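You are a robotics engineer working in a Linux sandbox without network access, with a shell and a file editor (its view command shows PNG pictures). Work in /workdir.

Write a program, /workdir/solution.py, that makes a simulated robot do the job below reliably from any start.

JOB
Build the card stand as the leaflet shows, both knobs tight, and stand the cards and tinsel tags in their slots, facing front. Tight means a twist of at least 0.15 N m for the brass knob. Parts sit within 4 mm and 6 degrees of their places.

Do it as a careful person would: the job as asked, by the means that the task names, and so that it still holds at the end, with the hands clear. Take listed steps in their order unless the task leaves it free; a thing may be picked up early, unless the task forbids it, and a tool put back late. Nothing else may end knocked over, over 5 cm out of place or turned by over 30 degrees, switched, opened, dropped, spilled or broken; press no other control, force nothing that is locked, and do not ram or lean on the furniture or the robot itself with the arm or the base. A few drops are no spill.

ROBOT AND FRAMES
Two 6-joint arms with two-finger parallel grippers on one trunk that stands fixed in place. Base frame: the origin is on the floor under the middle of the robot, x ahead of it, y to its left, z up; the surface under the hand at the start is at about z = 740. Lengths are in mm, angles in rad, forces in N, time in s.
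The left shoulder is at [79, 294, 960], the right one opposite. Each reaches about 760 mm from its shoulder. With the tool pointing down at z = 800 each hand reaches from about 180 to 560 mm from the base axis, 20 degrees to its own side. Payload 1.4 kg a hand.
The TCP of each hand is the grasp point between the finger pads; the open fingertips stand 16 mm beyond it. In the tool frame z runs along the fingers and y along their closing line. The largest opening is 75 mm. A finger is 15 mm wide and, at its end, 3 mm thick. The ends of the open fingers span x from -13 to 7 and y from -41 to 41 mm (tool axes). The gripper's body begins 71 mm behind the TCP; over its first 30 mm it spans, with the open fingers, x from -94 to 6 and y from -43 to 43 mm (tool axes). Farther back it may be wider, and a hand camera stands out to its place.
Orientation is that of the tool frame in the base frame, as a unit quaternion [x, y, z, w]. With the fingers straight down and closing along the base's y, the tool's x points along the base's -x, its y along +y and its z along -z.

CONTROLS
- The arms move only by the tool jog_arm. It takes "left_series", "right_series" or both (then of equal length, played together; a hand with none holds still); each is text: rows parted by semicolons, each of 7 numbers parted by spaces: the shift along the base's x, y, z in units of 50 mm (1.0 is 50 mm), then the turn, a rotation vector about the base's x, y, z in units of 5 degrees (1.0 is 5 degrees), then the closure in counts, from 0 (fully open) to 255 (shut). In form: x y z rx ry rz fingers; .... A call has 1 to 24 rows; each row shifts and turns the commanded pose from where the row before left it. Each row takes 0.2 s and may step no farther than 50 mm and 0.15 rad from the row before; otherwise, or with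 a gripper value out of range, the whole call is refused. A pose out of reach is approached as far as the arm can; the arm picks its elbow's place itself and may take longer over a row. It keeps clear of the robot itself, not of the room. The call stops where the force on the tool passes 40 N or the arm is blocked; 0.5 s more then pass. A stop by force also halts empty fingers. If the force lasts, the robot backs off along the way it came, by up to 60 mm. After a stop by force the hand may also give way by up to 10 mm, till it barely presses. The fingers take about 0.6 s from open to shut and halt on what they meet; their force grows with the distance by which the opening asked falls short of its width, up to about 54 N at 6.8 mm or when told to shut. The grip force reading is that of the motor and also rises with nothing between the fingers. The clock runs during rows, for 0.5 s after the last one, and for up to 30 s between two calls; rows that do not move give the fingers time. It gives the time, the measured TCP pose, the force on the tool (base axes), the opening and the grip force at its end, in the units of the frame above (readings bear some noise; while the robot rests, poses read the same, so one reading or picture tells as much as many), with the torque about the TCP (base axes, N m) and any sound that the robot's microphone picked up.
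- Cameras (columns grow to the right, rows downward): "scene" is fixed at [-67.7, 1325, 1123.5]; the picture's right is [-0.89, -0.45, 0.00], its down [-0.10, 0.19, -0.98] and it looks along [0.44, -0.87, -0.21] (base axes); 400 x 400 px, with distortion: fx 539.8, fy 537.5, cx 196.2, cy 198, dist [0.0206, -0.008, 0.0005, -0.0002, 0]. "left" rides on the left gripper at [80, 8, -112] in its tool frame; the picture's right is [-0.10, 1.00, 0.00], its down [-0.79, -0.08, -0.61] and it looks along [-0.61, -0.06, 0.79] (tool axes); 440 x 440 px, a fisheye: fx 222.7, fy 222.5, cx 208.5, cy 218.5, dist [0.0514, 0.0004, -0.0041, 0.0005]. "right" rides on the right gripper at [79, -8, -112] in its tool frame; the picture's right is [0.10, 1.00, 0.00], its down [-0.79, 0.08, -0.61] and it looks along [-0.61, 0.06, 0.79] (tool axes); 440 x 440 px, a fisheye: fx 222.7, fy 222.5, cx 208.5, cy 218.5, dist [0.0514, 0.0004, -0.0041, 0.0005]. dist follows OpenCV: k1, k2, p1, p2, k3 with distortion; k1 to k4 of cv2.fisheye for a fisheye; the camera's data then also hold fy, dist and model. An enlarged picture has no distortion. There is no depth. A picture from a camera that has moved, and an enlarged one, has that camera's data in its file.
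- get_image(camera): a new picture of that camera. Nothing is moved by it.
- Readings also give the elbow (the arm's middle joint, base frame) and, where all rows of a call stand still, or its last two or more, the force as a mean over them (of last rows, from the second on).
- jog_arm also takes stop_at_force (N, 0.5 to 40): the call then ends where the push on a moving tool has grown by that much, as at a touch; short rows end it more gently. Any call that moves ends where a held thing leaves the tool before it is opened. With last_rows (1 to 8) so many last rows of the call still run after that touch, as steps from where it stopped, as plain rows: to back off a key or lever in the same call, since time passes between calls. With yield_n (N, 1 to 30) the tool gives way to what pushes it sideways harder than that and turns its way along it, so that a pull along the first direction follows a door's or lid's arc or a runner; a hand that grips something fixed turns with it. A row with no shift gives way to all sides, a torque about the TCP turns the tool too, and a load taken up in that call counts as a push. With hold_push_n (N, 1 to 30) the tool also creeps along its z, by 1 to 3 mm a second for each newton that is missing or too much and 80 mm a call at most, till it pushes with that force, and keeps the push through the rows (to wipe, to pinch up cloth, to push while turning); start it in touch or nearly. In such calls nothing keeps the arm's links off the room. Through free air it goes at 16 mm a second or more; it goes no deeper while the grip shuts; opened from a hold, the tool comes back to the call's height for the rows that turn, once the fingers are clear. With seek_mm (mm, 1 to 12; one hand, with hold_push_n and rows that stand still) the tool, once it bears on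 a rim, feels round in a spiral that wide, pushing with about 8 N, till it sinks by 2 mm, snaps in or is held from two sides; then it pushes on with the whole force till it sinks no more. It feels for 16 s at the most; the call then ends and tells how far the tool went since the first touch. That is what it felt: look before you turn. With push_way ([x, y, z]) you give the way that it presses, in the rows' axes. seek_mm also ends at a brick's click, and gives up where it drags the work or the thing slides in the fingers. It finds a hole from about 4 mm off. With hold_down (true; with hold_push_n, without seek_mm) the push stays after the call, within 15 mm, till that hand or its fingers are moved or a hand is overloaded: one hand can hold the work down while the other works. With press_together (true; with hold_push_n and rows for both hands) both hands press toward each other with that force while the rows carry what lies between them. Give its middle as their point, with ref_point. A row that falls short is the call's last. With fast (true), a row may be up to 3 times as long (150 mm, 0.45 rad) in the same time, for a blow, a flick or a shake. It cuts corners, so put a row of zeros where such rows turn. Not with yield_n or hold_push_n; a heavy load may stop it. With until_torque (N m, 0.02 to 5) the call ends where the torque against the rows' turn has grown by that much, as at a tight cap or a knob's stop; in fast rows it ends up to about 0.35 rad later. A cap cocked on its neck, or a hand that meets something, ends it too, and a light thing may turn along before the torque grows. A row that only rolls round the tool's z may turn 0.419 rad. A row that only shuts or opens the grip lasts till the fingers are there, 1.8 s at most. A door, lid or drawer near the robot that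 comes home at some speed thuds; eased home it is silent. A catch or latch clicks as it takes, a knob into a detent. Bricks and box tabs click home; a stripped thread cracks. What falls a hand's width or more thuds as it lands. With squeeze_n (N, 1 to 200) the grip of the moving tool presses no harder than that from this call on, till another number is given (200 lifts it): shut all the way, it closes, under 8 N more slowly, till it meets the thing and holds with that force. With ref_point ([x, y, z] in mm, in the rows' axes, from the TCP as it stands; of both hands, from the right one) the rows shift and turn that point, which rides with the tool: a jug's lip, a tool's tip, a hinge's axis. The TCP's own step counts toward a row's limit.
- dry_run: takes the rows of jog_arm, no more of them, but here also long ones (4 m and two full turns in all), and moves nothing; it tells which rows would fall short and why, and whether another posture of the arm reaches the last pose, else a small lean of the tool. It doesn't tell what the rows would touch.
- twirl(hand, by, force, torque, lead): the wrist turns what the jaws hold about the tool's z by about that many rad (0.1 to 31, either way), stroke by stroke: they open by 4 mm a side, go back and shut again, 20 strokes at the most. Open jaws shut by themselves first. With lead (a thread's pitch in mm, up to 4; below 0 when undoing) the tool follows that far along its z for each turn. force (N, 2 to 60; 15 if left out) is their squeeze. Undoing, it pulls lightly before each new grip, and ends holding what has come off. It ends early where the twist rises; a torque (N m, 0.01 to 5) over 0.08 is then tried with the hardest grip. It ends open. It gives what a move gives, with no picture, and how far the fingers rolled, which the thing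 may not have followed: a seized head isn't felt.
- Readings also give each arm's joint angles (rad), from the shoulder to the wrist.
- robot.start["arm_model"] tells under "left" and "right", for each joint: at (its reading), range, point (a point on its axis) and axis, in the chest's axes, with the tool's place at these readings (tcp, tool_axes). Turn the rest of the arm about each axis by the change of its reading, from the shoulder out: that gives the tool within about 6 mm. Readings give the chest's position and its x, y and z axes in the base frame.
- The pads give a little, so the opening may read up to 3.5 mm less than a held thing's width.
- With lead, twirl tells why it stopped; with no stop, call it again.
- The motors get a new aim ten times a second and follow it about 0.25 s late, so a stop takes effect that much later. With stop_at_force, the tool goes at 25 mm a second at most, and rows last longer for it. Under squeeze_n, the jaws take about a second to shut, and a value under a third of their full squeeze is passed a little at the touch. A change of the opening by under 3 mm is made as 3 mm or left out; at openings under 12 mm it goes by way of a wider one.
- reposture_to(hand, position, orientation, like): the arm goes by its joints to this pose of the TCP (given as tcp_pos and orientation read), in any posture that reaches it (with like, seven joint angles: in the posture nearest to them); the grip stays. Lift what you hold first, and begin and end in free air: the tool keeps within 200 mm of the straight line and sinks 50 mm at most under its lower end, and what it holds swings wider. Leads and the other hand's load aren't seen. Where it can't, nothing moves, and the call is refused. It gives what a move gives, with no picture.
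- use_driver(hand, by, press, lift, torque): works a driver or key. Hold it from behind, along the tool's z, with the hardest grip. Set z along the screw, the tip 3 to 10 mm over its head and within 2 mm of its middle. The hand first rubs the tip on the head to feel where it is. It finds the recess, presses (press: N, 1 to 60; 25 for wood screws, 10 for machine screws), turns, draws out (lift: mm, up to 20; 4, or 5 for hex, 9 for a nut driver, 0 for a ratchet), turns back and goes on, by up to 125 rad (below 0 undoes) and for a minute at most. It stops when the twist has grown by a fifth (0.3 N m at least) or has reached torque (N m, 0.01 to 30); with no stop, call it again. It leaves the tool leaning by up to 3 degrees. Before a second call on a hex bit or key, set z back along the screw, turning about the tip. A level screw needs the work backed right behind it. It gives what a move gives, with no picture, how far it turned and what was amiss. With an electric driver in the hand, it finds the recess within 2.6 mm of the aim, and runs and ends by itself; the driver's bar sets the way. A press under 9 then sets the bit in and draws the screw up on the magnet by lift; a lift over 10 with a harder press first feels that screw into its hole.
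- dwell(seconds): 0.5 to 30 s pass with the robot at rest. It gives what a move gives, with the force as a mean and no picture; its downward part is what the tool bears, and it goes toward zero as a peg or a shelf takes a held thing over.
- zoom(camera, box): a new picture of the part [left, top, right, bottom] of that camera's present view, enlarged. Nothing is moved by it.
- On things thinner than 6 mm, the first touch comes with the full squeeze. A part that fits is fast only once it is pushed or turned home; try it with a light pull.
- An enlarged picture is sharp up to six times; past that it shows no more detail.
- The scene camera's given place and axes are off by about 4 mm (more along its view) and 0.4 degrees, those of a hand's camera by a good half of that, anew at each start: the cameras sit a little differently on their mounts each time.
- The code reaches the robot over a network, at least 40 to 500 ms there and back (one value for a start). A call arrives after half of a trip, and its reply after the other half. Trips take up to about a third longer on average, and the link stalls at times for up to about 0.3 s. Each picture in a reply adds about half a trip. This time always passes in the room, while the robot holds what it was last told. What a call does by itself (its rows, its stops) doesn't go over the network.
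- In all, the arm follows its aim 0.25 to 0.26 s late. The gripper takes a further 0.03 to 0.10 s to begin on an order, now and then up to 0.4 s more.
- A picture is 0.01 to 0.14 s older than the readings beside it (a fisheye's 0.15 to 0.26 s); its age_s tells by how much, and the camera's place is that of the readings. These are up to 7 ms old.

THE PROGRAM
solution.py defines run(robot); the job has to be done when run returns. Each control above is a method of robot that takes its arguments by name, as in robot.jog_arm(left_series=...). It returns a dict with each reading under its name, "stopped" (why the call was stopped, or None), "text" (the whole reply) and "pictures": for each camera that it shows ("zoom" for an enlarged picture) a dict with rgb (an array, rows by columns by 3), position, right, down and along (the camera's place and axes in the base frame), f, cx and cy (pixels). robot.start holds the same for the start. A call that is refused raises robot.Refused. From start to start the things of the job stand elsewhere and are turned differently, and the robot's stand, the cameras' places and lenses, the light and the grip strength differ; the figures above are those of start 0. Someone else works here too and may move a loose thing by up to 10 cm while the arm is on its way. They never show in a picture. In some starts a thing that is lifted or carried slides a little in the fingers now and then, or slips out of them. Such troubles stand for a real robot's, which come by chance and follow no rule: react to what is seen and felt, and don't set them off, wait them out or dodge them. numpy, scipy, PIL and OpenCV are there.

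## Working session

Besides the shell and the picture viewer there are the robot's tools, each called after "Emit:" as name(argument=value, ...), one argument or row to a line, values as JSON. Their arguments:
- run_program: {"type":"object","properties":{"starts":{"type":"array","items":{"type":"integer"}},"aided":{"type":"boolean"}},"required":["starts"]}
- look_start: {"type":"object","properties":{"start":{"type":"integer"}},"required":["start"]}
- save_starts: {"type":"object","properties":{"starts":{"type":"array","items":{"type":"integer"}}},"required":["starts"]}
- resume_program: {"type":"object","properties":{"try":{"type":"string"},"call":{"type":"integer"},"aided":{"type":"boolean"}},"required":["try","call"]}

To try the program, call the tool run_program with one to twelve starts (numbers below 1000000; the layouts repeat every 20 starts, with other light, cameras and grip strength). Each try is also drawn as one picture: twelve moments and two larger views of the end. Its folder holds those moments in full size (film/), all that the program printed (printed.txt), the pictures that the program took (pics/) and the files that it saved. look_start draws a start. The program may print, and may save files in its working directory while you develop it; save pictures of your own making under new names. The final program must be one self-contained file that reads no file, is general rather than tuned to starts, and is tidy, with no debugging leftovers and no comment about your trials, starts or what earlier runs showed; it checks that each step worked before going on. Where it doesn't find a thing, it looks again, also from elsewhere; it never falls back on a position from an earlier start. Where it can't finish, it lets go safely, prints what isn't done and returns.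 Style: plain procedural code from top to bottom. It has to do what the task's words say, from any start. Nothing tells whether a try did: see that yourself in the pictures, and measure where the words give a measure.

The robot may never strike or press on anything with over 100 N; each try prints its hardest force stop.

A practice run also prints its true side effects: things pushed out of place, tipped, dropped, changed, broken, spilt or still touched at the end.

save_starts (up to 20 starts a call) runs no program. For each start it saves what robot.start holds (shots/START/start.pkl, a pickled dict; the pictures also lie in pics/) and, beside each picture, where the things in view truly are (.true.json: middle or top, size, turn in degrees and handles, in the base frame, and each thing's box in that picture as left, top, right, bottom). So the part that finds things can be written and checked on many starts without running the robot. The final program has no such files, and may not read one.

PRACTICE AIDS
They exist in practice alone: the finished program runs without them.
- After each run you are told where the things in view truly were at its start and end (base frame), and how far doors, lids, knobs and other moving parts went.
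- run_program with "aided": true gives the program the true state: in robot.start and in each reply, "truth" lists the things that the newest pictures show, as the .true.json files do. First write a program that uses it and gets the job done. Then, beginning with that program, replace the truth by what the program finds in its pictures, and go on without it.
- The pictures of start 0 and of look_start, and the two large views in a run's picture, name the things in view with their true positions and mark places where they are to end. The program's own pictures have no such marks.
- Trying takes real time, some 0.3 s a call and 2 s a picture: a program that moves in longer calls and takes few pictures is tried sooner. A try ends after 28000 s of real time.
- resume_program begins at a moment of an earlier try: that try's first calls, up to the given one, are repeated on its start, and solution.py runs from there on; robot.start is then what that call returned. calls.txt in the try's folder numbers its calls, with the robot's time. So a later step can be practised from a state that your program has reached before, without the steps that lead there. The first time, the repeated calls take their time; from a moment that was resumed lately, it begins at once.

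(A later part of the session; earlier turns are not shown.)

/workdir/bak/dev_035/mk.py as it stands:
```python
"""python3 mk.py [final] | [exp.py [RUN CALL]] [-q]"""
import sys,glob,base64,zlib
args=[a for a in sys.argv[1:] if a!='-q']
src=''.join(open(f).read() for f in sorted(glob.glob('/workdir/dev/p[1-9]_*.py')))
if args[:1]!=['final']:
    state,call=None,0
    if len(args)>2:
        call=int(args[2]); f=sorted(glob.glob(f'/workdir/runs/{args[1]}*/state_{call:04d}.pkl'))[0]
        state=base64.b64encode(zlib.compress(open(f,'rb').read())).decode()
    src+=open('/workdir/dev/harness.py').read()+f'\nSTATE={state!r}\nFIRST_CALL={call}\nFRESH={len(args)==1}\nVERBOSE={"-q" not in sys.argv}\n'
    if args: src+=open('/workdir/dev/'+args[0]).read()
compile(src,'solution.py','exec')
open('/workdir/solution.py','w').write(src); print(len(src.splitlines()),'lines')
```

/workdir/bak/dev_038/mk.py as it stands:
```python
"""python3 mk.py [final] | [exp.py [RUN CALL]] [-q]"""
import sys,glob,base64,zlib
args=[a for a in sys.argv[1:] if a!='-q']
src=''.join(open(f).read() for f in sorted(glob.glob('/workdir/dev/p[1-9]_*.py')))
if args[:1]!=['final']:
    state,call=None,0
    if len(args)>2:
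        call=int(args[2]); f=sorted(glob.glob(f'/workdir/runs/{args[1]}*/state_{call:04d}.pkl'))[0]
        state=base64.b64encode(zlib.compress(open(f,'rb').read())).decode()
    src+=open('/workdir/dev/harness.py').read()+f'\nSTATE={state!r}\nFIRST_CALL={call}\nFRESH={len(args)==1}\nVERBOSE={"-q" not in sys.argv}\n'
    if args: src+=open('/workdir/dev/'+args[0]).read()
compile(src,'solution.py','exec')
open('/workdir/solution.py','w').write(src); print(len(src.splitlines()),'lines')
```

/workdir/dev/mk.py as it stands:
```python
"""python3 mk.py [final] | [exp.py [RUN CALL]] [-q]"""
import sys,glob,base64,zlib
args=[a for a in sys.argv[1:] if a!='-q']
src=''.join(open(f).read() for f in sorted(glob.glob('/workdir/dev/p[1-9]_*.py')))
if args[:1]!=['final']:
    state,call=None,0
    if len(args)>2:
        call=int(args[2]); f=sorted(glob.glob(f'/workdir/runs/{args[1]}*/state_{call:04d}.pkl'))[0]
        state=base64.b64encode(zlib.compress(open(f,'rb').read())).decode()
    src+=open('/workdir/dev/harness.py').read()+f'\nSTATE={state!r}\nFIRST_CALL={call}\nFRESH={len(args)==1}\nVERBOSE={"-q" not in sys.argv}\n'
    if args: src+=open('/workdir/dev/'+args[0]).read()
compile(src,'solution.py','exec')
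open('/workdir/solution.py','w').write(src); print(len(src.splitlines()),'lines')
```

```bash
cd /workdir/dev; cat p5_motion.py p3_models.py
```

```text
# ---------------------------------------------------------------- keeping clear

LEVERS = np.array([600, 600, 450, 280, 230, 130])      # about how far the hand goes for a rad of each joint


class Trouble(Exception):
    """A step did not work."""


def other(hand):
    return HANDS[hand == "left"]


def blocks_of(scene):
    """Six planes and eight corners for each block of these (model, pose)."""
    return np.concatenate([np.concatenate([m["blocks"][:, :6] @ inv(T), m["blocks"][:, 6:] @ T.T], 1) for m, T in scene])


def gap(a, b):
    """At least so far apart are two sets of blocks; below zero they overlap."""
    def outside(a, b):
        corners = b[:, 6:].transpose(1, 0, 2).reshape(-1, 4)
        return (a[:, :6].reshape(-1, 4) @ corners.T).reshape(len(a), 6, 8, len(b)).min(2).max(1)
    return np.maximum(outside(a, b), outside(b, a).T).min()


def placed(name):
    return MODELS[now.things[name].kind], pose_of(name)


def fixtures(skip=(), furniture=None):
    """The blocks of all that the hands do not hold."""
    names = [n for n, thing in now.things.items() if thing.kind and thing.parent not in HANDS and n not in skip]
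    return blocks_of([placed(n) for n in names] + (furniture or now.furniture))


def arm_blocks(hand):
    arm = now.arms[hand]
    return blocks_of(arm_links(hand, joints_now(hand), arm.opening) + ([placed(arm.held)] if arm.held else []))


def clearance(hand, q, opening, room, rival=None, load=None):
    """The gap between an arm, with a load (model, pose in the tool), and the room or the other arm."""
    links = arm_links(hand, q, opening)
    carried = [(load[0], links[0][1] @ load[1])] if load else []
    body = blocks_of(carried + links)
    least = gap(body[:-1], room)
    if rival is not None:
        least = min(least, 0.55 * (gap(body, rival) - 8))
    if load:
        least = min(least, gap(body[:len(load[0]["blocks"])], body[-3:]))
    return least


def load_of(hand):
    held = now.arms[hand].held
    return (MODELS[now.things[held].kind], now.things[held].pose) if held else None


def find_path(hand, goal, margins=(28, 16, 7, 7, 7), start=None, rival=None):
    """Joint positions that lead to the goal well clear of everything, or None. With a start and a rival's blocks,
    it is for the empty hand at a later time."""
    room, opening, load = fixtures(), 45, None
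    if start is None:
        start, rival, opening, load = joints_now(hand), arm_blocks(other(hand)), now.arms[hand].opening, load_of(hand)
    ends = [(q, clearance(hand, q, opening, room, rival, load)) for q in (start, goal)]
    if ends[1][1] < -3:
        return None

    def free(q, margin):
        need = min([margin] + [g - 2 + 0.005 * margin * np.linalg.norm((q - end) * LEVERS) for end, g in ends])
        return clearance(hand, q, opening, room, rival, load) > need

    def way_is_free(a, b, margin):
        count = int(np.linalg.norm((b - a) * LEVERS) / 14) + 2
        return all(free(a + (b - a) * k / count, margin) for k in sorted(range(1, count), key=lambda k: -(k & -k)))

    if way_is_free(start, goal, margins[0]):
        return [start, goal]
    tools = [arm_links(hand, q, opening)[0][1] for q in (start, goal)]
    for margin in margins:
        drawn = [joints_for(hand, shift(-x, 0, z) @ T @ shift(0, 0, -back))[0] for T in tools
                 for x, z, back in ((0, 35, 0), (15, 70, 0), (0, 120, 0), (40, 170, 0), (0, 0, 45), (0, 40, 80), (60, 60, 0))]
        for k in range(1600 // margin):
            between = start + (goal - start) * now.rng.choice([0, 1, now.rng.random()])
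            lifted = shift(*now.rng.normal((-20, 0, 90), 45)) @ arm_links(hand, between, opening)[0][1]
            aside = now.rng.normal(size=6) * 60 / LEVERS
            drawn.append((joints_for(hand, lifted)[0], between + aside * now.rng.uniform(0.4, 2),
                          between + (park_joints(hand) - between) * now.rng.uniform(0, 0.7) + aside)[k % 3])
        drawn = np.clip(drawn, JOINT_LOW + 0.08, JOINT_HIGH - 0.08)
        nodes, checked = np.array([start, goal] + [q for q in drawn if q[2] > 0.5 and free(q, margin)]), set()
        lengths = np.linalg.norm((nodes[:, None] - nodes) * LEVERS, axis=2)
        lengths = lengths + 50 + 0.002 * lengths ** 2
        for _ in range(400):
            total, before = dijkstra(lengths, indices=1, return_predecessors=True)
            if total[0] > 1e5:
                break
            route = [0]
            while route[-1] != 1:
                route.append(before[route[-1]])
            for i, j in zip(route, route[1:]):
                if (i, j) not in checked and not way_is_free(nodes[i], nodes[j], margin):
                    lengths[i, j] = lengths[j, i] = 1e6
                    break
                checked.add((i, j))
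            else:
                for k in range(len(route) - 2, 0, -1):
                    if way_is_free(nodes[route[k - 1]], nodes[route[k + 1]], margin):
                        del route[k]
                return nodes[route]
    return None


# ---------------------------------------------------------------- moving

DEAD_BAND = np.array([5, 10, 10, 7, 6, 6]) / 1000       # friction holds each joint within this of its aim
STIFFNESS = np.array([80, 80, 80, 5, 5, 5]) * 1000.0    # N mm a rad
BIG_JOINTS = np.array([1, 1, 1, 0, 0, 0])
UP = np.array([0, 0, 1.0])


def send(aims, **options):
    """Plays rows that lead to these aims ({hand: poses as they are read}). Tells why it was stopped."""
    steps = {hand: [(a, b[:3, 3] - a[:3, 3], rotvec(b[:3, :3] @ a[:3, :3].T)) for a, b in zip([now.arms[hand].aim] + poses, poses)]
             for hand, poses in aims.items()}
    parts = 1 + np.max([[int(max(np.linalg.norm(way) / 49, np.linalg.norm(turn) / 0.148)) for _, way, turn in each]
                        for each in steps.values()], axis=0)
    aims = {hand: [frame(rot_of(turn * k / n) @ T[:3, :3], T[:3, 3] + way * k / n)
                   for (T, way, turn), n in zip(steps[hand], parts) for k in range(1, n + 1)] for hand in aims}
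    for first in range(0, max(map(len, aims.values())), 24):
        series, before = {}, {hand: read_joints(hand) for hand in HANDS}
        for hand, poses in aims.items():
            arm, rows = now.arms[hand], []
            for T in poses[first:first + 24]:
                step = [*(T[:3, 3] - arm.aim[:3, 3]) / 50, *rotvec(T[:3, :3] @ arm.aim[:3, :3].T) / (5 * DEG)]
                rows.append(" ".join("%.5f" % v for v in step) + " %d" % round(255 * (1 - arm.opening / 75)))
                arm.aim = T
            series[hand + "_series"] = ";".join(rows)
        now.reply = now.robot.jog_arm(**series, **options)
        stopped = now.reply["stopped"] or "out of reach" in now.reply["text"] and "a pose is out of reach"
        for hand in aims:
            arm_moved(hand, np.abs(read_joints(hand) - before[hand]).sum())
            if stopped:
                now.arms[hand].aim = read_pose(hand)
        if stopped:
            return stopped
    return None


def readings_for(hand, q):
    """The joint readings at which the arm truly stands at these joint angles."""
    goal, guess = arm_links(hand, q, 0)[0][1], q - now.arms[hand].error[:6]
    T, slope = arm_truth(hand, guess)
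    weight = np.array([1, 1, 1, 200, 200, 200])
    J = slope[:, :6] * weight[:, None]
    return guess + np.linalg.solve(J.T @ J + 200 * np.eye(6), J.T @ (pose_step(inv(T) @ goal) * weight))


def within_limits(q):
    return np.clip(q, JOINT_LOW + 0.01, JOINT_HIGH - 0.01)


def aims_along(hand, path, pace=1.0):
    """Aims for rows along a path of joint angles, easing in and out."""
    sag = now.arms[hand].sag
    path = [arm_joints(hand, now.arms[hand].aim)[0]] + [within_limits(readings_for(hand, q) - sag) for q in path]
    fine = np.vstack([np.linspace(a, b, 2 + int(np.abs(b - a).max() / 0.05))[1:] for a, b in zip(path, path[1:])])
    fine = np.vstack([path[0], fine])
    poses = [arm_pose(hand, q) for q in fine]
    steps = np.array([pose_step(inv(a) @ b) for a, b in zip(poses, poses[1:])])
    rows = np.max([np.linalg.norm(steps[:, :3], axis=1) / 44, np.linalg.norm(steps[:, 3:], axis=1) / 0.135,
                   np.abs(np.diff(fine, axis=0)).max(1) / 0.2], axis=0)
    clock = np.concatenate([[0], np.cumsum(rows + 1e-6)]) / pace
    speeds = np.concatenate([[0.5], np.ones(max(0, int(clock[-1]))), [0.5, 0.2]])
    times = np.cumsum(speeds) / speeds.sum() * clock[-1]
    return [arm_pose(hand, [np.interp(t, clock, column) for column in fine.T]) for t in times]


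def follow(hand, path, pace=1.0):
    play(hand, aims_along(hand, path, pace))


def straight(hand, goal, start=None):
    """Joint angles along the straight way of the tool to a pose."""
    start = pose_of(hand) if start is None else start
    step = pose_step(inv(start) @ goal)
    count = 1 + int(max(np.linalg.norm(step[:3]) / 15, np.linalg.norm(step[3:]) / 0.1))
    return [joints_for(hand, start @ step_pose(step * k / count))[0] for k in range(1, count + 1)]


def park_joints(hand):
    return joints_for(hand, tool_pose((270, 440 * SIDE[hand], 1010), 15 * SIDE[hand], 20, 15 * SIDE[hand]))[0]


def park(hand):
    path = find_path(hand, park_joints(hand))
    if path is not None and np.abs(path[0] - path[-1]).max() > 0.1:
        follow(hand, path[1:])


def travel(hand, goal, alone=False):
    """Takes the arm to these joint angles; unless alone, the other arm moves aside if it is in the way."""
    cramped = not alone and gap(blocks_of(arm_links(hand, goal, 40)), arm_blocks(other(hand))) < 100
    path = None if cramped else find_path(hand, goal, (28, 16))
    if path is None:
        if not alone:
            park(other(hand))
        path = find_path(hand, goal)
    if path is None:
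        raise Trouble("no free way for the %s arm" % hand)
    follow(hand, path[1:])


def set_opening(hand, opening, **options):
    now.arms[hand].opening = float(np.clip(opening, 0, 75))
    send({hand: [now.arms[hand].aim]}, **options)


def give(hand, q, point, way, push=(0, 0, 0), twist=0.0):
    """The step of the joints' aims, mostly the soft wrist's, that shifts a point which rides on the tool
    this way, and also pushes there (N) and twists about the upright (N mm)."""
    _, points, axes = arm_chain(hand, q)
    J = np.cross(axes, point - points).T
    return (J.T @ (np.linalg.solve(J / STIFFNESS @ J.T, way) + push) + axes[:, 2] * twist) / STIFFNESS


def aim_at(hand, q, extra=0.0):
    return arm_pose(hand, within_limits(readings_for(hand, q) - now.arms[hand].sag + extra))


def play(hand, aims, **options):
    stopped = send({hand: aims}, **options)
    if stopped:
        raise Trouble(stopped)


def miss(hand, goal, point):
    """The step from a pose that rides on the tool to where it is with the tool at its goal."""
    return pose_step(inv(pose_of(hand) @ point) @ goal @ point)


def settle(hand, goal, point, way, within, tries=3, lead_in=()):
    """Brings a pose that rides on the tool to rest where it is with the tool at its goal, ready to go on this way.
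    The big joints arrive going that way, which takes up their friction; the wrist is shaken free of its own."""
    arm, q = now.arms[hand], joints_for(hand, goal)[0]
    going = np.where(joints_for(hand, shift(*way) @ goal)[0] - q > -3e-4, 1, -1) * BIG_JOINTS
    unhindered, shifted, off = arm.sag - DEAD_BAND * (going - arm.going), np.zeros(3), np.zeros(6)
    arm.sag, arm.going = unhindered, going
    slope = np.array([joints_for(hand, shift(*axis) @ goal)[0] - q for axis in np.eye(3)]).T
    for attempt in range(tries):
        behind = -DEAD_BAND * going
        far = np.linalg.norm(miss(hand, goal, point)[:3]) > 10
        aims = aims_along(hand, list(lead_in) + [q + 3 * behind], 0.5)[:-1] if far else [aim_at(hand, q, 3 * behind)]
        for back, shake in zip((3, 2.2, 1.6, 1.1, 0.7, 0.4, 0.2, 0, 0), (25, -22, 19, -16, 13, -10, 8, -6, 0)):
            aims.append(aim_at(hand, q, back * behind + shake * (1 - BIG_JOINTS) / 1000))
        play(hand, aims)
        lead_in, before, off = (), off, miss(hand, goal, point)
        # A miss is put down to the joints' sag, but to a shift of the aim where that would take much sag.
        error = (0.95 if np.linalg.norm(off[:3]) > 2.5 and off[:3] @ before[:3] >= 0 else 0.5) * (joints_now(hand) - q)
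        drift = np.linalg.solve(slope.T @ slope + 0.007 ** 2 * np.eye(3), slope.T @ error)
        arm.sag, arm.aim, shifted = np.clip(arm.sag + error - slope @ drift, -0.06, 0.06), shift(*drift) @ arm.aim, shifted + drift
        say("     settle", pretty(off), arm.sag * 1000, drift)
        if np.all(np.abs(off[:3]) < within) and np.linalg.norm(off[3:]) < 0.8 * DEG * max(1, within[0] / 2):
            return
        if attempt and np.linalg.norm(off[:3]) > 7:
            arm.sag, arm.aim = unhindered, shift(*-shifted) @ arm.aim
            return


def creep(hand, path, extras):
    """Goes on slowly from where the arm has settled, taking up the friction of each big joint that turns back."""
    arm, aims, turned_at = now.arms[hand], [], path[0]
    for q, extra in zip(path, extras):
        going = np.where((q - turned_at) * arm.going < -0.002, -arm.going, arm.going)
        turned_at = np.where((q - turned_at) * going > 0, q, turned_at)
        arm.sag, arm.going = arm.sag - DEAD_BAND * (going - arm.going), going
        aims.append(aim_at(hand, q, extra))
    play(hand, aims)


# ---------------------------------------------------------------- the parts
# A part's model has x through its thickness, y along its length and z up from its foot.

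WOOD, PINE, TRAY, DARK, WHITE = (160, 128, 85), (230, 200, 125), (178, 130, 78), (70, 55, 35), (235, 232, 195)
RED, GREEN, BLUE, BRASS, BLACK = (155, 55, 48), (70, 128, 80), (59, 78, 108), (130, 90, 22), (55, 55, 48)
CARD_THICK = 2.3


def slot_marks(top, length, middles, colour):
    return [box(around(0, 3.4), around(y, length), (top, top + 0.05), colour, "mark") for y in middles]


def base_model():
    pieces = [box((-85, 85), (-170, 170), (0, 22), PINE), box((-85.05, -85), (-70, 70), (4, 18), (210, 90, 75), "mark")]
    for s in (-1, 1):
        pieces += [box(around(65, 32), around(s * 148, 32), (22, 56), PINE),
                   box(around(65, 14.8), around(s * 148, 14.8), (56, 56.05), DARK, "mark"),
                   box((-78.8, 42.2), around(s * 118, 10.2), (22, 22.05), DARK, "mark")]
    return make_model(pieces)


def side_model():
    pieces, blocks = [], []
    for y, top in ((40, 40), (0, 78), (-40, 116)):
        pieces += [box((-4.5, 4.5), (y - 20, y + 20), (0, top - 8), WHITE)]
        pieces += [box((-4.5, 4.5), (y + s * 11.4, y + s * 20), (top - 8, top), WHITE) for s in (-1, 1)]
        blocks += [box((-4.5, 4.5), (y - 20, y + 20), (0, top), WHITE)]
    return make_model(pieces, blocks)


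def rail_model(colour, length, middles):
    pieces = [box((-11, 11), (-165, 165), (6, 26), colour)]
    pieces += [box((-11, 11), ys, (0, 6), colour) for ys in ((-165, -123), (-113, 113), (123, 165))]
    return make_model(pieces + slot_marks(26, length, middles, np.multiply(colour, 0.45)),
                      [box((-11, 11), (-165, 165), (0, 26), colour)])


def bar_model():
    holes = [prism(disc(4.3, 8, y), 2, ends, (110, 110, 95), "mark") for y in (-148, 148) for ends in ((20, 20.05), (-0.05, 0))]
    return make_model([box((-11, 11), (-165, 165), (0, 20), WHITE)] + slot_marks(20, 179, [0], (110, 110, 95)) + holes)


def post_model():
    return make_model([box((-7, 7), (-7, 7), (0, 170), (250, 210, 135)), prism(disc(3, 8), 2, (170, 197.5), (90, 70, 35), "shiny")])


def knob_model():
    rings = ((12.4, 0), (12.4, 16), (10.2, 20.3), (5.3, 23.3))
    return make_model([hull([(x, y, z) for r, z in rings for x, y in disc(r, 16)], BRASS, "shiny")],
                      [box((-12.5, 12.5), (-12.5, 12.5), (0, 24), BRASS)])


def card_model(width, height, colour, face=None, border=0):
    card, front = box(around(0, CARD_THICK), around(0, width), (0, height), colour), -CARD_THICK / 2
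    marks = [box((front - 0.05, front), around(0, width - 2 * border), (border, height - border), face, "mark")] if face else []
    return make_model([card] + marks, [card])


def tag_model(colour):
    outline = [(s * y, z) for s in (-1, 1) for y, z in ((35.2, 0), (35.2, 83), (20, 99))]
    face = [(s * y, z) for s in (-1, 1) for y, z in ((33.6, 1.5), (33.6, 82.3), (19.3, 97.5))]
    front = -CARD_THICK / 2
    card, tinsel = prism(outline, 0, (front, -front), (205, 52, 34)), box((-9, front), (-18, 18), (32, 72), (125, 115, 45), "rough")
    return make_model([card, prism(face, 0, (front - 0.05, front), colour, "mark"), tinsel], [card, tinsel])


@lru_cache(maxsize=None)
def hand_model(opening):
    pieces = [box((-97, 8), (-43, 43), (-89, -68), BLACK, "rough"), box((-75, -14), (-31, 31), (-150, -89), BLACK, "rough"),
              box((-14, 75), (-12, 12), (-133, -117), BLACK, "rough"), box((75, 104), (-21, 21), (-140, -117), BLACK, "rough")]
    sections = ((16, -7, 3), (-15, -33, 7), (-52, -90, 23), (-68, -97, 23))
    for s in (-1, 1):
        for pair in zip(sections, sections[1:]):
            pieces.append(hull([(x, s * (opening / 2 + y), z) for z, back, thick in pair
                                for x in (back, 7.5) for y in (0, thick)], BLACK, "rough"))
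    return make_model(pieces, pieces[:3] + [box((72, 104), (-21, 21), (-140, -105), BLACK)] + pieces[4:])


WRIST = make_model([box((-42, 42), (-38, 38), (-36, 105), BLACK, "rough")])
FOREARM_LINK = make_model([box((-100, -20), (-40, 40), (-40, 200), WHITE, "rough"),
                           box((-90, 36), (-42, 42), (200, 281), BLACK, "rough")])
UPPER_LINK = make_model([box((-45, 45), (-50, 50), (-45, 305), WHITE, "rough")])
TABLE = make_model([box((-3000, 3000), (-3000, 3000), (TABLE_Z - 300, TABLE_Z), WOOD, "rough")])
TRUNK = make_model([box((-200, 165), (-410, 410), (772, 864), BLACK, "rough"), box((-200, 100), (-70, 70), (864, 1600), BLACK, "rough")]
                   + [box((15, 105), around(y, 90), (864, 950), BLACK, "rough") for y in (-300, 300)])
LEAFLET = make_model([hull([(x, y, z) for y in (30, 560) for x, z in ((145, 0), (230, 320), (400, 0), (400, 320))], WHITE)])
TUB = make_model([box((160, 420), (-340, -108), (0, 120), WHITE)])
RACK = make_model([box((-35, 305), (-82, 168), (0, 20), TRAY)]
                  + [box(around(x, 10.2), around(0, 121), (20, 20.05), DARK, "mark") for x in (0, 80)])
POST_TRAY = make_model([box((-41, 41), (-162, 106), (0, 9), TRAY)])

HOLDERS = ("base", "rack", "post tray")
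BEAMS = ("red rail", "green rail", "blue rail", "bar")
MODELS = {"base": base_model(), "side": side_model(), "post": post_model(), "bar": bar_model(), "knob": knob_model(),
          "red rail": rail_model(RED, 73, (-118.5, -39.5, 39.5, 118.5)), "green rail": rail_model(GREEN, 73, (-79, 0, 79)),
          "blue rail": rail_model(BLUE, 141, (-75, 75)), "winter card": card_model(178, 127, (245, 250, 220)),
          "navy card": card_model(140, 108, (200, 190, 160), (60, 68, 90)), "yellow card": card_model(140, 108, (165, 140, 45), (235, 215, 170), 3.8),
          "green tag": tag_model((38, 125, 58)), "white tag": tag_model((215, 180, 145)),
          "rack": RACK, "post tray": POST_TRAY}
```

```bash
cd /workdir/dev; ls ../runs; cat dg.sh; cat st.py | head -40; python3 st.py 038; cat harness.py
```

```text
034_start80
034_start81
034_start82
034_start83
034_start84
034_start85
034_start86
034_start87
035_start101
035_start102
035_start107
035_start88
035_start89
035_start90
035_start91
035_start92
035_start93
035_start94
036_start94
037_start94
038_start100
038_start103
038_start104
038_start105
038_start106
038_start95
038_start96
038_start97
038_start98
038_start99
#!/bin/bash
# dg.sh RUN from to [all]
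f=$(ls -d /workdir/runs/$1*)/say.txt
if [ -z "$4" ]; then awk -v a=$2 -v b=$3 '$1>=a && $1<=b' $f | grep -v "^ *[0-9]* *[lrs] [a-z]\|settle" | sed 's/  */ /g; s/\[ /[/g; s/ real=.*//' | cut -c1-150
else awk -v a=$2 -v b=$3 '$1>=a && $1<=b' $f | sed 's/  */ /g; s/\[ /[/g; s/ real=.*//; s/\(settle \[[^]]*\]\).*/\1/' | cut -c1-150; fi
"""st.py RUN: attempts per step (way-ins), T = troubles"""
import sys,glob,re
for d in sorted(glob.glob('/workdir/runs/%s*'%sys.argv[1])):
    out=[];cur=None
    for l in open(d+'/say.txt'):
        m=re.search(r'== do_step (.*) t=',l)
        if m and (not out or out[-1][0]!=m.group(1)): out.append([m.group(1),0,0,0])
        if not out: continue
        if ' way_in' in l: out[-1][1]+=1
        elif ' glide ' in l: out[-1][3]+=1
        if 'TROUBLE' in l: out[-1][2]+=1
    print(d[-8:],' '.join('%s:%d%s'%(n[0]+n.split()[-1][0] if ' ' in n else n,w or g,'T'*t) for n,w,t,g in out))
start100 s0:3 s1:3 rr:2 gr:2 br:2 p0:8 p1:4 rr:0 gr:0 br:0 bar:3 k0:1 k1:1T wc:24T nc:15 yc:7 t0:3 t3:3 t5:7 t1:3 t2:3 t4:3 t6:15T wc:0 nc:0 yc:0 t0:0 t3:0 t5:0 t1:0 t2:0 t4:0 t6:0
start103 s0:3 s1:3 rr:2T gr:7 br:6 p0:7 p1:4 rr:0 gr:0 br:0 bar:5 k0:6 k1:4T wc:21 nc:5 yc:3 t0:6 t3:3 t5:11 t1:3 t2:5 t4:3 t6:3 wc:0 nc:0 yc:0 t0:0 t3:0 t5:0 t1:0 t2:0 t4:0 t6:0T
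start104 s0:3 s1:0TTTTTTTT
start105 s0:3 s1:5 rr:3T gr:2T br:3 p0:4 p1:4 rr:0 gr:0 br:0 bar:3 k0:4 k1:2 wc:17 nc:3 yc:5 t0:8 t3:3 t5:3 t1:8 t2:7 t4:3 t6:5 wc:0 nc:0 yc:0 t0:0 t3:0 t5:0 t1:0 t2:0 t4:0 t6:0
start106 s0:3 s1:3 rr:6 gr:8 br:2 p0:4 p1:8 rr:0 gr:0 br:0 bar:3 k0:0TTTTTTTT
_start95 s0:3 s1:3 rr:3 gr:2 br:3 p0:4 p1:4 rr:0 gr:0 br:0 bar:5 k0:2 k1:2T wc:3 nc:3 yc:3 t0:0TTTTTTTTTTTTTTTT
_start96 s0:3 s1:3 rr:3 gr:2 br:3 p0:4 p1:4 rr:0 gr:0 br:0 bar:5 k0:2 k1:2 wc:96TTTTTTTT
_start97 s0:5 s1:3 rr:11 gr:2 br:39T p0:4 p1:4 rr:0 gr:0 br:0 bar:3 k0:1 k1:2 wc:4 nc:11 yc:5 t0:3 t3:5 t5:3 t1:5 t2:3 t4:5 t6:3 wc:0 nc:5 yc:0 t0:0 t3:0 t5:0 t1:0 t2:0 t4:0 t6:0
_start98 s0:3 s1:3 rr:2 gr:3 br:2 p0:4 p1:4 rr:0 gr:0 br:0 bar:3 k0:2 k1:2 wc:4 nc:56TTTTTTTT
_start99 s0:3 s1:5 rr:2 gr:2 br:3TTTT p0:7 p1:4 rr:0 gr:0 br:0 bar:3 k0:3 k1:1 wc:3 nc:9 yc:3 t0:3 t3:3 t5:5 t1:4 t2:5 t4:3 t6:9 wc:0 nc:0 yc:0 t0:0 t3:0 t5:0 t1:0 t2:0 t4:0 t6:0T


# ================================================================ development harness
import pickle, base64, zlib, time, traceback
np.set_printoptions(precision=1, suppress=True, linewidth=170)
DEV = SimpleNamespace(calls=0, pics=0, shot=0, truth=None, log=[], t0=time.time())
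TRUE_NAMES = {"stand base": "base", "stepped side": "side", "top bar": "bar", "tinsel tag": "tag"}


class Spy:
    def __init__(self, robot):
        self.robot, self.start, self.Refused = robot, robot.start, robot.Refused

    def __getattr__(self, name):
        def call(**kw):
            r = getattr(self.robot, name)(**kw)
            DEV.calls += 1
            DEV.pics += name in ("zoom", "get_image")
            if r.get("truth") and name in ("zoom", "get_image"):
                DEV.truth = r["truth"]
            if r.get("stopped"):
                say("STOPPED", r["stopped"])
            DEV.log.append((DEV.calls, name, kw, {k: v for k, v in r.items() if k != "pictures"}))
            return r
        return call


def say(*a):
    print("%4d" % DEV.calls, *a, file=open("say.txt", "a"))


def pretty(step):
    return "[%5.1f %5.1f %5.1f |%5.1f %5.1f %5.1f]" % tuple(step / [1, 1, 1, DEG, DEG, DEG])


def freeze():
    d = {k: v for k, v in vars(now).items() if k not in ("robot", "lenses")}
    d["reply"] = {k: v for k, v in now.reply.items() if k not in ("pictures", "truth")}
    d["lenses"] = {c: dict({k: v for k, v in l.items() if k not in ("rgb", "image")}, image=np.zeros((l["image"].shape[0], 1))) for c, l in now.lenses.items()}
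    return pickle.dumps(d)


def checkpoint(label):
    open("state_%04d.pkl" % DEV.calls, "wb").write(freeze())
    say("==", label, "t=%.0f real=%.0f pics=%d" % (now.reply["time_s"], time.time() - DEV.t0, DEV.pics), "cpu=%.0f" % time.process_time())


_measure, _take_picture = measure, take_picture


def take_picture(camera, *a, **k):
    pic = _take_picture(camera, *a, **k)
    pic["call"] = DEV.calls
    open("look_%04d.pkl" % DEV.calls, "wb").write(zlib.compress(pickle.dumps((camera, {k: v for k, v in pic.items() if k != "image"}, freeze(), DEV.truth)), 1))
    return pic


def measure(camera, pic, name, *a, **k):
    fit = _measure(camera, pic, name, *a, **k)
    if VERBOSE or not fit.good:
        say("   %s %-11s m%.2f w%4.1f c%.2f %s %s" % (camera[0], name, fit.matched, fit.weight, fit.colour, pretty(fit.step), "" if fit.good else "BAD"))
    return fit


def traced(name, show=lambda *a: ""):
    inner = globals()[name]

    def outer(*a, **k):
        if name in CHECKPOINTS:
            checkpoint(name + " " + str(show(*a)))
        else:
            say(" ", name, show(*a))
        return inner(*a, **k)
    globals()[name] = outer


CHECKPOINTS = ("do_step", "insert", "tighten")
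traced("tighten", lambda s: s.name)
traced("do_step", lambda s, *a: s.name)
traced("insert", lambda h, s, *a: h + " " + s.name)
traced("refind", lambda n: n)
traced("slide", lambda n, g, w, s, goals, *a: "%s %s" % (n, [T[:2, 3] for T in goals]))
traced("hand_over", lambda h, *a: h)
traced("close_on", lambda h, n, g, *a: "%s %s pad %s z %s" % (h, n, (g.pose @ PAD)[:3, 3], g.pose[:3, 2].round(2)))
_run = run


def run(robot):
    spy = Spy(robot)
    try:
        if STATE:
            vars(now).update(pickle.loads(zlib.decompress(base64.b64decode(STATE))))
            now.robot, DEV.calls = spy, FIRST_CALL
            experiment()
        elif FRESH:
            begin(spy)
            experiment()
        else:
            _run(spy)
    except Exception:
        say(traceback.format_exc())
        print(traceback.format_exc()[-120:])
    checkpoint("end")
    pickle.dump(DEV.log, open("log.pkl", "wb"))
```

```bash
cd /workdir/dev; grep -n "==\|TROUBLE" ../runs/038_start96/say.txt | tail -32 | cut -c1-110; grep -n "==\|TROUBLE" ../runs/038_start98/say.txt | tail -32 | cut -c1-110
```

```text
312: 245 == do_step blue rail t=512 real=738 pics=85 cpu=60
314: 245 == do_step bar t=512 real=738 pics=85 cpu=60
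327: 262 == insert right bar t=553 real=794 pics=89 cpu=63
375: 292 == do_step knob 0 t=613 real=909 pics=100 cpu=70
404: 323 == tighten knob 0 t=682 real=1020 pics=107 cpu=73
509: 467 == do_step knob 1 t=988 real=1477 pics=123 cpu=77
537: 494 == tighten knob 1 t=1047 real=1582 pics=130 cpu=81
700: 721 == do_step winter card t=1494 real=2273 pics=166 cpu=89
719: 748 == insert right winter card t=1561 real=2359 pics=171 cpu=95
790: 798 TROUBLE winter card the winter card does not go in
794: 801 == do_step winter card t=1676 real=2550 pics=193 cpu=102
795: 801 == insert right winter card t=1676 real=2550 pics=193 cpu=102
836: 831 TROUBLE winter card the place for the winter card is not seen
840: 834 == do_step winter card t=1745 real=2678 pics=207 cpu=106
841: 834 == insert right winter card t=1745 real=2678 pics=207 cpu=106
846: 839 TROUBLE winter card the place for the winter card is not seen
850: 842 == do_step winter card t=1758 real=2698 pics=211 cpu=108
851: 842 == insert right winter card t=1758 real=2698 pics=211 cpu=108
925: 892 TROUBLE winter card the place for the winter card is not seen
929: 895 == do_step winter card t=1865 real=2908 pics=235 cpu=116
930: 895 == insert right winter card t=1865 real=2908 pics=235 cpu=116
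1019: 958 TROUBLE winter card the winter card does not go in
1023: 961 == do_step winter card t=2018 real=3201 pics=261 cpu=126
1024: 961 == insert right winter card t=2018 real=3201 pics=261 cpu=126
1096:1015 TROUBLE winter card the winter card does not go in
1100:1018 == do_step winter card t=2142 real=3430 pics=283 cpu=134
1101:1018 == insert right winter card t=2142 real=3430 pics=283 cpu=134
1169:1067 TROUBLE winter card the winter card does not go in
1173:1070 == do_step winter card t=2252 real=3647 pics=305 cpu=142
1174:1070 == insert right winter card t=2252 real=3647 pics=305 cpu=142
1251:1126 TROUBLE winter card the winter card does not go in
1268:1152 == end t=2448 real=4072 pics=328 cpu=152
289: 223 == do_step red rail t=446 real=662 pics=79 cpu=58
294: 224 == do_step green rail t=446 real=664 pics=80 cpu=58
299: 225 == do_step blue rail t=446 real=666 pics=81 cpu=59
301: 225 == do_step bar t=446 real=666 pics=81 cpu=59
315: 244 == insert right bar t=488 real=722 pics=85 cpu=63
354: 268 == do_step knob 0 t=532 real=801 pics=94 cpu=70
382: 297 == tighten knob 0 t=592 real=895 pics=101 cpu=72
467: 420 == do_step knob 1 t=868 real=1302 pics=117 cpu=76
497: 450 == tighten knob 1 t=932 real=1402 pics=124 cpu=79
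622: 625 == do_step winter card t=1289 real=1957 pics=144 cpu=83
642: 653 == insert right winter card t=1355 real=2053 pics=149 cpu=86
674: 677 == do_step navy card t=1401 real=2152 pics=158 cpu=88
686: 693 == insert left navy card t=1437 real=2197 pics=161 cpu=91
757: 747 TROUBLE navy card the navy card does not go in
761: 750 == do_step navy card t=1567 real=2512 pics=180 cpu=97
762: 750 == insert left navy card t=1567 real=2513 pics=180 cpu=97
855: 820 TROUBLE navy card the navy card does not go in
859: 823 == do_step navy card t=1740 real=2978 pics=204 cpu=105
860: 823 == insert left navy card t=1740 real=2978 pics=204 cpu=105
930: 873 TROUBLE navy card the navy card does not go in
934: 876 == do_step navy card t=1847 real=3191 pics=226 cpu=112
935: 876 == insert left navy card t=1847 real=3191 pics=226 cpu=112
991: 916 TROUBLE navy card the navy card does not sit right
998: 921 == do_step navy card t=1935 real=3370 pics=244 cpu=124
1009: 926 TROUBLE navy card no grip on the navy card
1015: 930 == do_step navy card t=1954 real=3388 pics=249 cpu=128
1026: 935 TROUBLE navy card no grip on the navy card
1032: 939 == do_step navy card t=1969 real=3404 pics=254 cpu=131
1043: 944 TROUBLE navy card no grip on the navy card
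1049: 948 == do_step navy card t=1982 real=3418 pics=259 cpu=135
1060: 953 TROUBLE navy card no grip on the navy card
1061: 955 == end t=1997 real=3431 pics=262 cpu=137
```

```bash
cd /workdir/dev; awk '$1>=721 && $1<=800' ../runs/038_start96/say.txt | grep -v settle | sed 's/  */ /g; s/\[ /[/g' | cut -c1-130; grep -n VERBOSE mk.py; cat lk.py
```

```text
 721 r base m0.77 w97.1 c0.54 [-1.1 0.4 -1.5 | -0.2 -0.1 0.1] 
 721 r rack m0.77 w214.8 c0.75 [5.9 1.6 -2.4 | -0.3 -1.0 -0.3] 
 721 == do_step winter card t=1494 real=2273 pics=166 cpu=89
 723 r rack m0.83 w129.7 c0.61 [-1.4 0.6 1.2 | -0.1 -0.4 -0.6] 
 723 r winter card m0.81 w10.4 c0.92 [-0.3 -0.1 -0.1 | 0.0 1.2 0.0] 
 723 close_on right winter card pad [0. 0. 113.] z [0. 0.3 -1. ]
 727 hand_over right
 731 r winter card m0.96 w10.5 c0.64 [-0.1 1.1 -0.1 | 0.0 -0.1 0.2] 
 732 l winter card m0.96 w19.6 c0.73 [-0.7 2.0 -1.6 | 0.6 0.0 0.1] 
 732 close_on left winter card pad [0. 44.5 113. ] z [0. -1. -0.3]
 738 hand_over left
 742 l winter card m0.94 w12.5 c0.77 [0.1 0.3 0.3 | 0.2 -0.1 0.1] 
 743 r winter card m0.99 w16.4 c0.93 [-1.2 0.4 -0.5 | 0.1 0.4 -0.4] 
 743 close_on right winter card pad [0. -44.5 113. ] z [0. 1. -0.3]
 748 == insert right winter card t=1561 real=2359 pics=171 cpu=95
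 751 r bar m0.78 w11.2 c0.83 [-0.9 0.0 0.1 | -0.0 -0.0 -0.3] 
 751 r winter card m0.54 w11.2 c0.75 [0.5 -0.0 -0.2 | -0.2 -0.2 -0.0] 
 752 l bar m0.56 w33.6 c0.84 [-2.3 1.2 -1.2 | -0.0 -0.1 -0.1] 
 752 l winter card m0.93 w13.6 c0.90 [-0.5 -0.5 0.2 | -0.2 0.0 0.1] 
 752 doubt 1.1878789103931038
 753 l bar m0.52 w35.9 c0.85 [-0.0 -0.1 -0.2 | -0.0 -0.2 -0.1] 
 753 l winter card m1.00 w 9.2 c0.89 [-0.2 0.3 -0.1 | 0.1 -0.0 0.1] 
 753 doubt 0.9646429007789423
 754 l bar m0.52 w35.9 c0.84 [0.0 -0.1 -0.2 | -0.0 -0.1 -0.0] 
 754 l winter card m1.00 w 9.2 c0.87 [-0.1 0.1 -0.0 | 0.0 -0.0 0.0] 
 756 r bar m0.59 w16.2 c0.55 [-1.6 0.1 -0.0 | 0.0 0.1 0.2] 
 756 r winter card m0.53 w10.5 c0.76 [0.1 -0.3 -0.2 | -0.0 -0.1 -0.0] 
 757 l bar m0.67 w33.0 c0.84 [0.1 -0.0 -0.1 | 0.0 -0.1 -0.0] 
 757 l winter card m0.67 w 9.5 c0.89 [-0.3 -2.0 -0.4 | -0.2 -0.0 -0.0] 
 759 glide [2.0 -82.6 13.3 | 3.8 -1.2 0.1] [13.3 25.1] [1.7, -0.2, 0.6]
 760 glide [1.5 2.9 30.4 | 0.5 -0.8 0.2] [29.5 31.2] [-4.0, -1.1, -1.9]
 762 r bar m0.50 w16.7 c0.60 [0.1 -1.0 -0.4 | -0.1 0.0 0.0] 
 762 r winter card m0.51 w10.5 c0.77 [0.0 -0.4 -0.2 | -0.2 -0.0 -0.0] 
 763 l bar m0.59 w33.3 c0.81 [0.7 0.0 -0.1 | 0.0 0.0 0.0] 
 763 l winter card m0.72 w 9.5 c0.88 [-0.1 -1.2 -0.3 | -0.4 -0.0 0.0] 
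 767 glide [2.8 -81.0 12.7 | 4.1 -1.1 0.9] [12.7 25.5] [0.8, -0.7, 2.2]
 768 glide [-0.5 2.8 23.1 | 0.2 0.1 0.1] [22.7 23.5] [-2.4, -0.3, -1.4]
 770 r bar m0.49 w15.9 c0.62 [-0.2 -0.0 -0.2 | 0.0 -0.0 0.1] 
 770 r winter card m0.54 w10.4 c0.77 [0.0 0.2 -0.1 | 0.1 -0.0 0.0] 
 771 l bar m0.53 w33.2 c0.83 [1.2 0.5 -0.0 | 0.0 0.0 0.0] 
 771 l winter card m0.90 w 9.6 c0.88 [0.1 -2.2 -1.7 | -1.4 -0.0 0.1] 
 773 glide [2.0 -81.8 13.0 | 4.1 -0.8 0.6] [13. 25.7] [2.8, 0.2, 3.9]
 774 glide [0.9 1.4 25.5 | 0.2 -0.3 0.1] [25.2 25.8] [-4.2, -0.6, -2.5]
 777 r bar m0.98 w10.7 c0.93 [-1.0 0.0 0.1 | 0.0 -0.2 -0.1] 
 777 r winter card m0.64 w11.3 c0.75 [0.0 1.3 0.5 | 0.5 -0.0 -0.0] 
 778 l bar m0.55 w36.1 c0.92 [1.6 2.9 -0.1 | -0.0 0.2 0.1] 
 778 l winter card m0.98 w10.5 c0.93 [0.1 2.7 1.8 | 1.3 -0.0 -0.0] 
 778 doubt 1.1106458398863752
 779 l bar m0.52 w40.4 c0.88 [0.6 -0.5 -0.3 | -0.0 -0.1 -0.1] 
 779 l winter card m1.00 w 8.6 c0.87 [0.0 0.0 0.1 | -0.0 -0.0 -0.0] 
 779 doubt 0.8500620584510036
 780 l bar m0.53 w40.2 c0.91 [0.4 -0.4 -0.2 | -0.0 -0.0 -0.1] 
 780 l winter card m1.00 w 8.6 c0.90 [0.0 -0.0 0.1 | 0.0 -0.0 -0.0] 
 782 r bar m0.45 w16.7 c0.60 [-0.3 0.0 0.2 | -0.0 0.0 -0.0] 
 782 r winter card m0.50 w11.6 c0.76 [-0.0 -0.2 -0.0 | -0.0 0.0 -0.0] 
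 783 l bar m0.68 w39.5 c0.90 [0.0 -0.2 -0.2 | -0.0 0.1 -0.0] 
 783 l winter card m0.82 w 9.4 c0.91 [-0.0 0.2 -0.6 | -0.1 0.0 0.0] 
 787 glide [0.0 -82.7 13.0 | 3.6 -0.5 0.2] [13. 24.2] [4.4, 0.4, 1.7]
 788 glide [0.5 2.6 25.8 | 0.2 -0.3 0.2] [25.5 26.1] [-5.4, -0.9, -3.9]
 790 r bar m0.65 w20.0 c0.65 [-1.6 -0.0 11.6 | 0.1 -0.6 0.2] 
 790 r winter card m0.56 w 8.3 c0.76 [-0.0 -1.1 -0.3 | -0.5 0.0 -0.0] 
 791 l bar m0.50 w46.2 c0.85 [1.6 -1.4 -11.3 | 0.2 0.7 -0.4] 
 791 l winter card m0.86 w 9.3 c0.86 [-0.2 0.1 0.4 | 0.2 0.0 -0.1] 
 792 glide [1.8 -83.2 13.0 | 3.7 -1.4 0.2] [13. 24.4] [0.7, -0.1, 0.2]
 793 glide [0.2 1.9 29.8 | 0.4 -0.7 0.1] [29.2 30.4] [-3.9, -0.9, -1.4]
 795 r bar m0.99 w16.9 c0.73 [-0.5 0.3 0.0 | 0.1 -0.5 0.2] 
 795 r winter card m0.70 w10.4 c0.76 [-0.0 -0.3 -0.0 | -0.2 0.0 -0.0] 
 796 l bar m0.53 w40.1 c0.89 [1.1 -0.0 -0.0 | -0.0 -0.0 -0.1] 
 796 l winter card m0.97 w 9.2 c0.89 [0.2 0.4 -0.2 | -0.1 0.0 0.0] 
 797 glide [2.0 -83.9 13.3 | 3.6 -0.8 0.3] [13.3 24.6] [3.3, 1.0, 2.2]
 798 glide [1.7 1.3 28.5 | 0.2 -0.6 0.1] [28.2 28.9] [-4.4, -0.9, -2.6]
 798 TROUBLE winter card the winter card does not go in
 799 r winter card m0.68 w11.2 c0.75 [0.0 1.1 0.5 | 0.4 0.0 -0.0] 
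 799 refind base
10:    src+=open('/workdir/dev/harness.py').read()+f'\nSTATE={state!r}\nFIRST_CALL={call}\nFRESH={len(args)==1}\nVERBOSE={"-q" not in sys.argv}\n'
"""lk.py RUN COLS call:name,name ... ; refits and draws"""
exec(open('/workdir/dev/dv.py').read())
ims=[]
for a in sys.argv[3:]:
    c,_,names=a.partition(':'); names=[n.replace('_',' ') for n in names.split(',') if n]
    c=str(min(looks(sys.argv[1]),key=lambda k:abs(k-int(c)+.1))); camera,pic=relook(sys.argv[1],int(c))
    for n in names:
        f=measure(camera,pic,n); print(c,camera,n,'m%.2f w%.1f c%.2f'%(f.matched,f.weight,f.colour),pretty(f.step),'sd',pretty(np.sqrt(np.diag(relation(n,camera+' camera')[2]))))
    im=drawn(camera,pic,names,float(__import__("os").environ.get("K",1.25))); cv2.putText(im,c+camera[0],(4,16),0,.55,(255,255,0),1); ims.append(im)
sheet(ims,int(sys.argv[2]),rot=False)
```

```bash
cd /workdir/dev; K=1.0 python3 lk.py 038_start96 3 756:bar,winter_card 757:bar,winter_card 753:bar,winter_card 790:bar,winter_card 791:bar,winter_card 795:bar,winter_card
```

```text
756 right bar m0.59 w16.2 c0.55 [ -1.6   0.1  -0.0 |  0.0   0.1   0.2] sd [  0.3   1.2   0.6 |  0.2   0.4   0.2]
756 right winter card m0.53 w10.5 c0.76 [  0.1  -0.3  -0.2 | -0.0  -0.1  -0.0] sd [  0.3   1.2   0.8 |  0.3   0.2   0.1]
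757 left bar m0.67 w33.0 c0.84 [  0.1  -0.0  -0.1 |  0.0  -0.1  -0.0] sd [  0.4   0.4   0.4 |  0.1   0.3   0.1]
757 left winter card m0.67 w9.5 c0.89 [ -0.3  -2.0  -0.4 | -0.2  -0.0  -0.0] sd [  0.5   0.7   0.7 |  0.3   0.2   0.2]
753 left bar m0.52 w35.9 c0.85 [ -0.0  -0.1  -0.2 | -0.0  -0.2  -0.1] sd [  0.5   0.4   0.5 |  0.2   0.4   0.2]
753 left winter card m1.00 w9.2 c0.89 [ -0.2   0.3  -0.1 |  0.1  -0.0   0.1] sd [  0.5   0.7   0.4 |  0.3   0.3   0.2]
790 right bar m0.65 w20.0 c0.65 [ -1.6  -0.0  11.6 |  0.1  -0.6   0.2] sd [  1.0   3.7   1.3 |  1.1   2.8   0.2]
790 right winter card m0.56 w8.3 c0.76 [ -0.0  -1.1  -0.3 | -0.5   0.0  -0.0] sd [  0.2   3.2   1.6 |  1.5   0.1   0.1]
791 left bar m0.50 w46.2 c0.85 [  1.6  -1.4 -11.3 |  0.2   0.7  -0.4] sd [  1.3   1.5   0.7 |  0.2   0.6   0.3]
791 left winter card m0.86 w9.3 c0.86 [ -0.2   0.1   0.4 |  0.2   0.0  -0.1] sd [  0.7   1.0   0.4 |  0.4   0.2   0.2]
795 right bar m0.99 w16.9 c0.73 [ -0.5   0.3   0.0 |  0.1  -0.5   0.2] sd [  0.4   2.6   0.7 |  0.3   0.9   0.2]
795 right winter card m0.70 w10.4 c0.76 [ -0.0  -0.3  -0.0 | -0.2   0.0  -0.0] sd [  0.1   2.9   1.5 |  1.4   0.1   0.1]
```

View /workdir/pics/a.png

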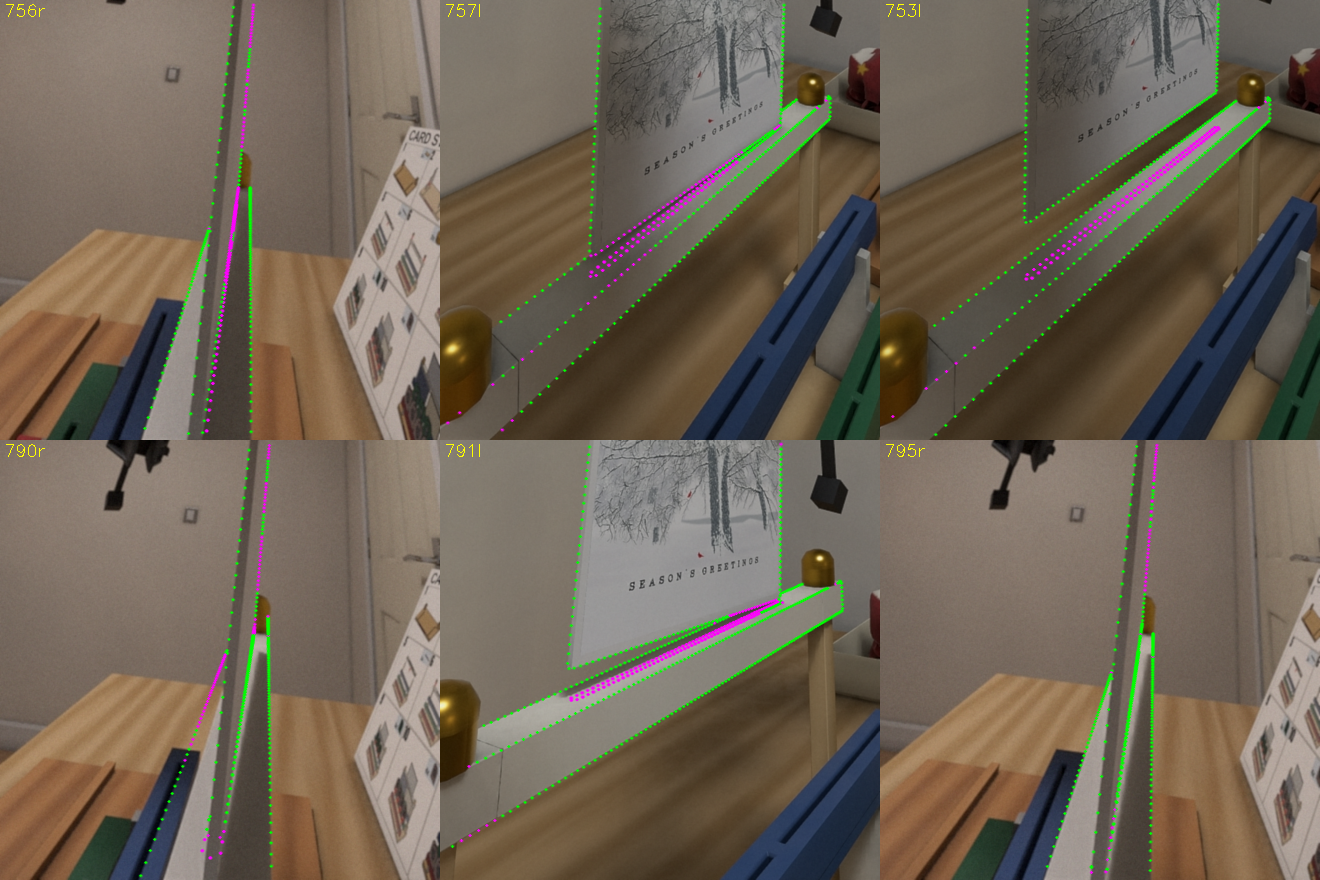

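```bash
cd /workdir/dev; grep -n " bar \|bar$" ../runs/038_start96/say.txt | head -30 | sed 's/  */ /g; s/\[ /[/g' | cut -c1-130; grep -i "bar" ../runs/038_start96/printed.txt | head -5; ls ../runs/038_start96 | grep -v "look_\|state_"
```

```text
314: 245 == do_step bar t=512 real=738 pics=85 cpu=60
315: 245 refind bar
317: 249 l bar m0.98 w 7.4 c0.75 [0.4 0.8 -0.4 | -0.2 -0.2 1.1] 
318: 249 close_on left bar pad [0. 0. 8.1] z [0. -0. 1.]
322: 256 l bar m0.90 w 7.0 c0.56 [0.1 -0.1 -1.2 | -0.2 -0.0 0.1] 
323: 257 r bar m0.97 w10.8 c0.58 [0.7 -1.9 -0.8 | 1.0 0.1 -0.2] 
324: 257 close_on right bar pad [0. 30. 10.] z [1. 0. -0.]
327: 262 == insert right bar t=553 real=794 pics=89 cpu=63
330: 268 r bar m0.89 w 6.3 c0.71 [1.7 -0.0 0.3 | -0.0 0.1 0.3] 
333: 269 l bar m0.61 w19.3 c0.87 [0.1 1.6 0.0 | -0.0 -0.1 0.2] 
337: 271 l bar m0.70 w33.8 c0.88 [1.3 0.5 0.3 | -0.3 -0.3 -0.0] 
341: 272 l bar m0.70 w33.7 c0.88 [-0.6 0.2 -0.4 | -0.1 -0.2 0.0] 
345: 274 r bar m0.80 w 6.4 c0.75 [-0.0 0.0 -0.1 | 0.1 -0.0 0.1] 
348: 275 l bar m0.68 w32.5 c0.90 [1.0 -0.2 -0.1 | -0.1 -0.2 -0.1] 
357: 282 r bar m0.84 w 6.5 c0.75 [-0.2 0.0 -0.1 | 0.1 -0.0 -0.3] 
360: 283 l bar m0.69 w32.9 c0.89 [0.8 -0.2 -0.1 | -0.0 -0.1 0.0] 
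366: 287 r bar m0.78 w 6.5 c0.79 [-0.1 0.0 -0.0 | 0.1 0.0 -0.3] 
369: 288 l bar m0.68 w30.0 c0.92 [0.6 -0.1 0.1 | -0.0 -0.2 0.5] 
370: 288 seated? bar [-0.6 1.6 0.9 | 0.2 0.0 0.1] [0.4 1.5]
373: 292 l bar m0.64 w32.9 c0.92 [0.2 -1.2 -0.7 | -0.0 -0.7 -0.0] 
374: 292 seated? bar [-0.3 0.6 0.4 | 0.2 -0.5 0.1] [-0.2 0.9]
381: 304 l bar m0.68 w35.4 c0.92 [0.9 1.1 0.2 | -0.1 -0.6 -0.1] 
383: 305 r bar m0.58 w54.6 c0.86 [-2.0 0.7 0.2 | 0.1 0.9 0.3] 
389: 308 l bar m0.69 w24.9 c0.84 [-0.2 0.4 3.1 | 0.2 -0.6 -0.8] 
391: 309 r bar m0.41 w53.5 c0.81 [1.3 -0.0 -0.8 | -0.1 0.2 0.4] BAD
406: 326 r bar m0.42 w53.0 c0.83 [0.5 1.6 -1.3 | 0.3 -1.1 0.9] BAD
408: 327 l bar m0.64 w21.5 c0.86 [-0.6 -2.1 -1.1 | -0.1 0.5 0.2] 
516: 477 r bar m0.61 w63.5 c0.75 [3.5 -1.0 -1.5 | 0.4 0.6 0.5] 
518: 478 l bar m0.65 w51.3 c0.87 [-1.2 -2.2 -1.2 | -0.2 -0.1 -0.2] 
524: 481 r bar m0.52 w65.1 c0.77 [-1.8 1.4 0.7 | 0.0 0.1 0.1] 
calls.txt
film
film.png
log.pkl
pics
printed.txt
say.txt
solution.py
```

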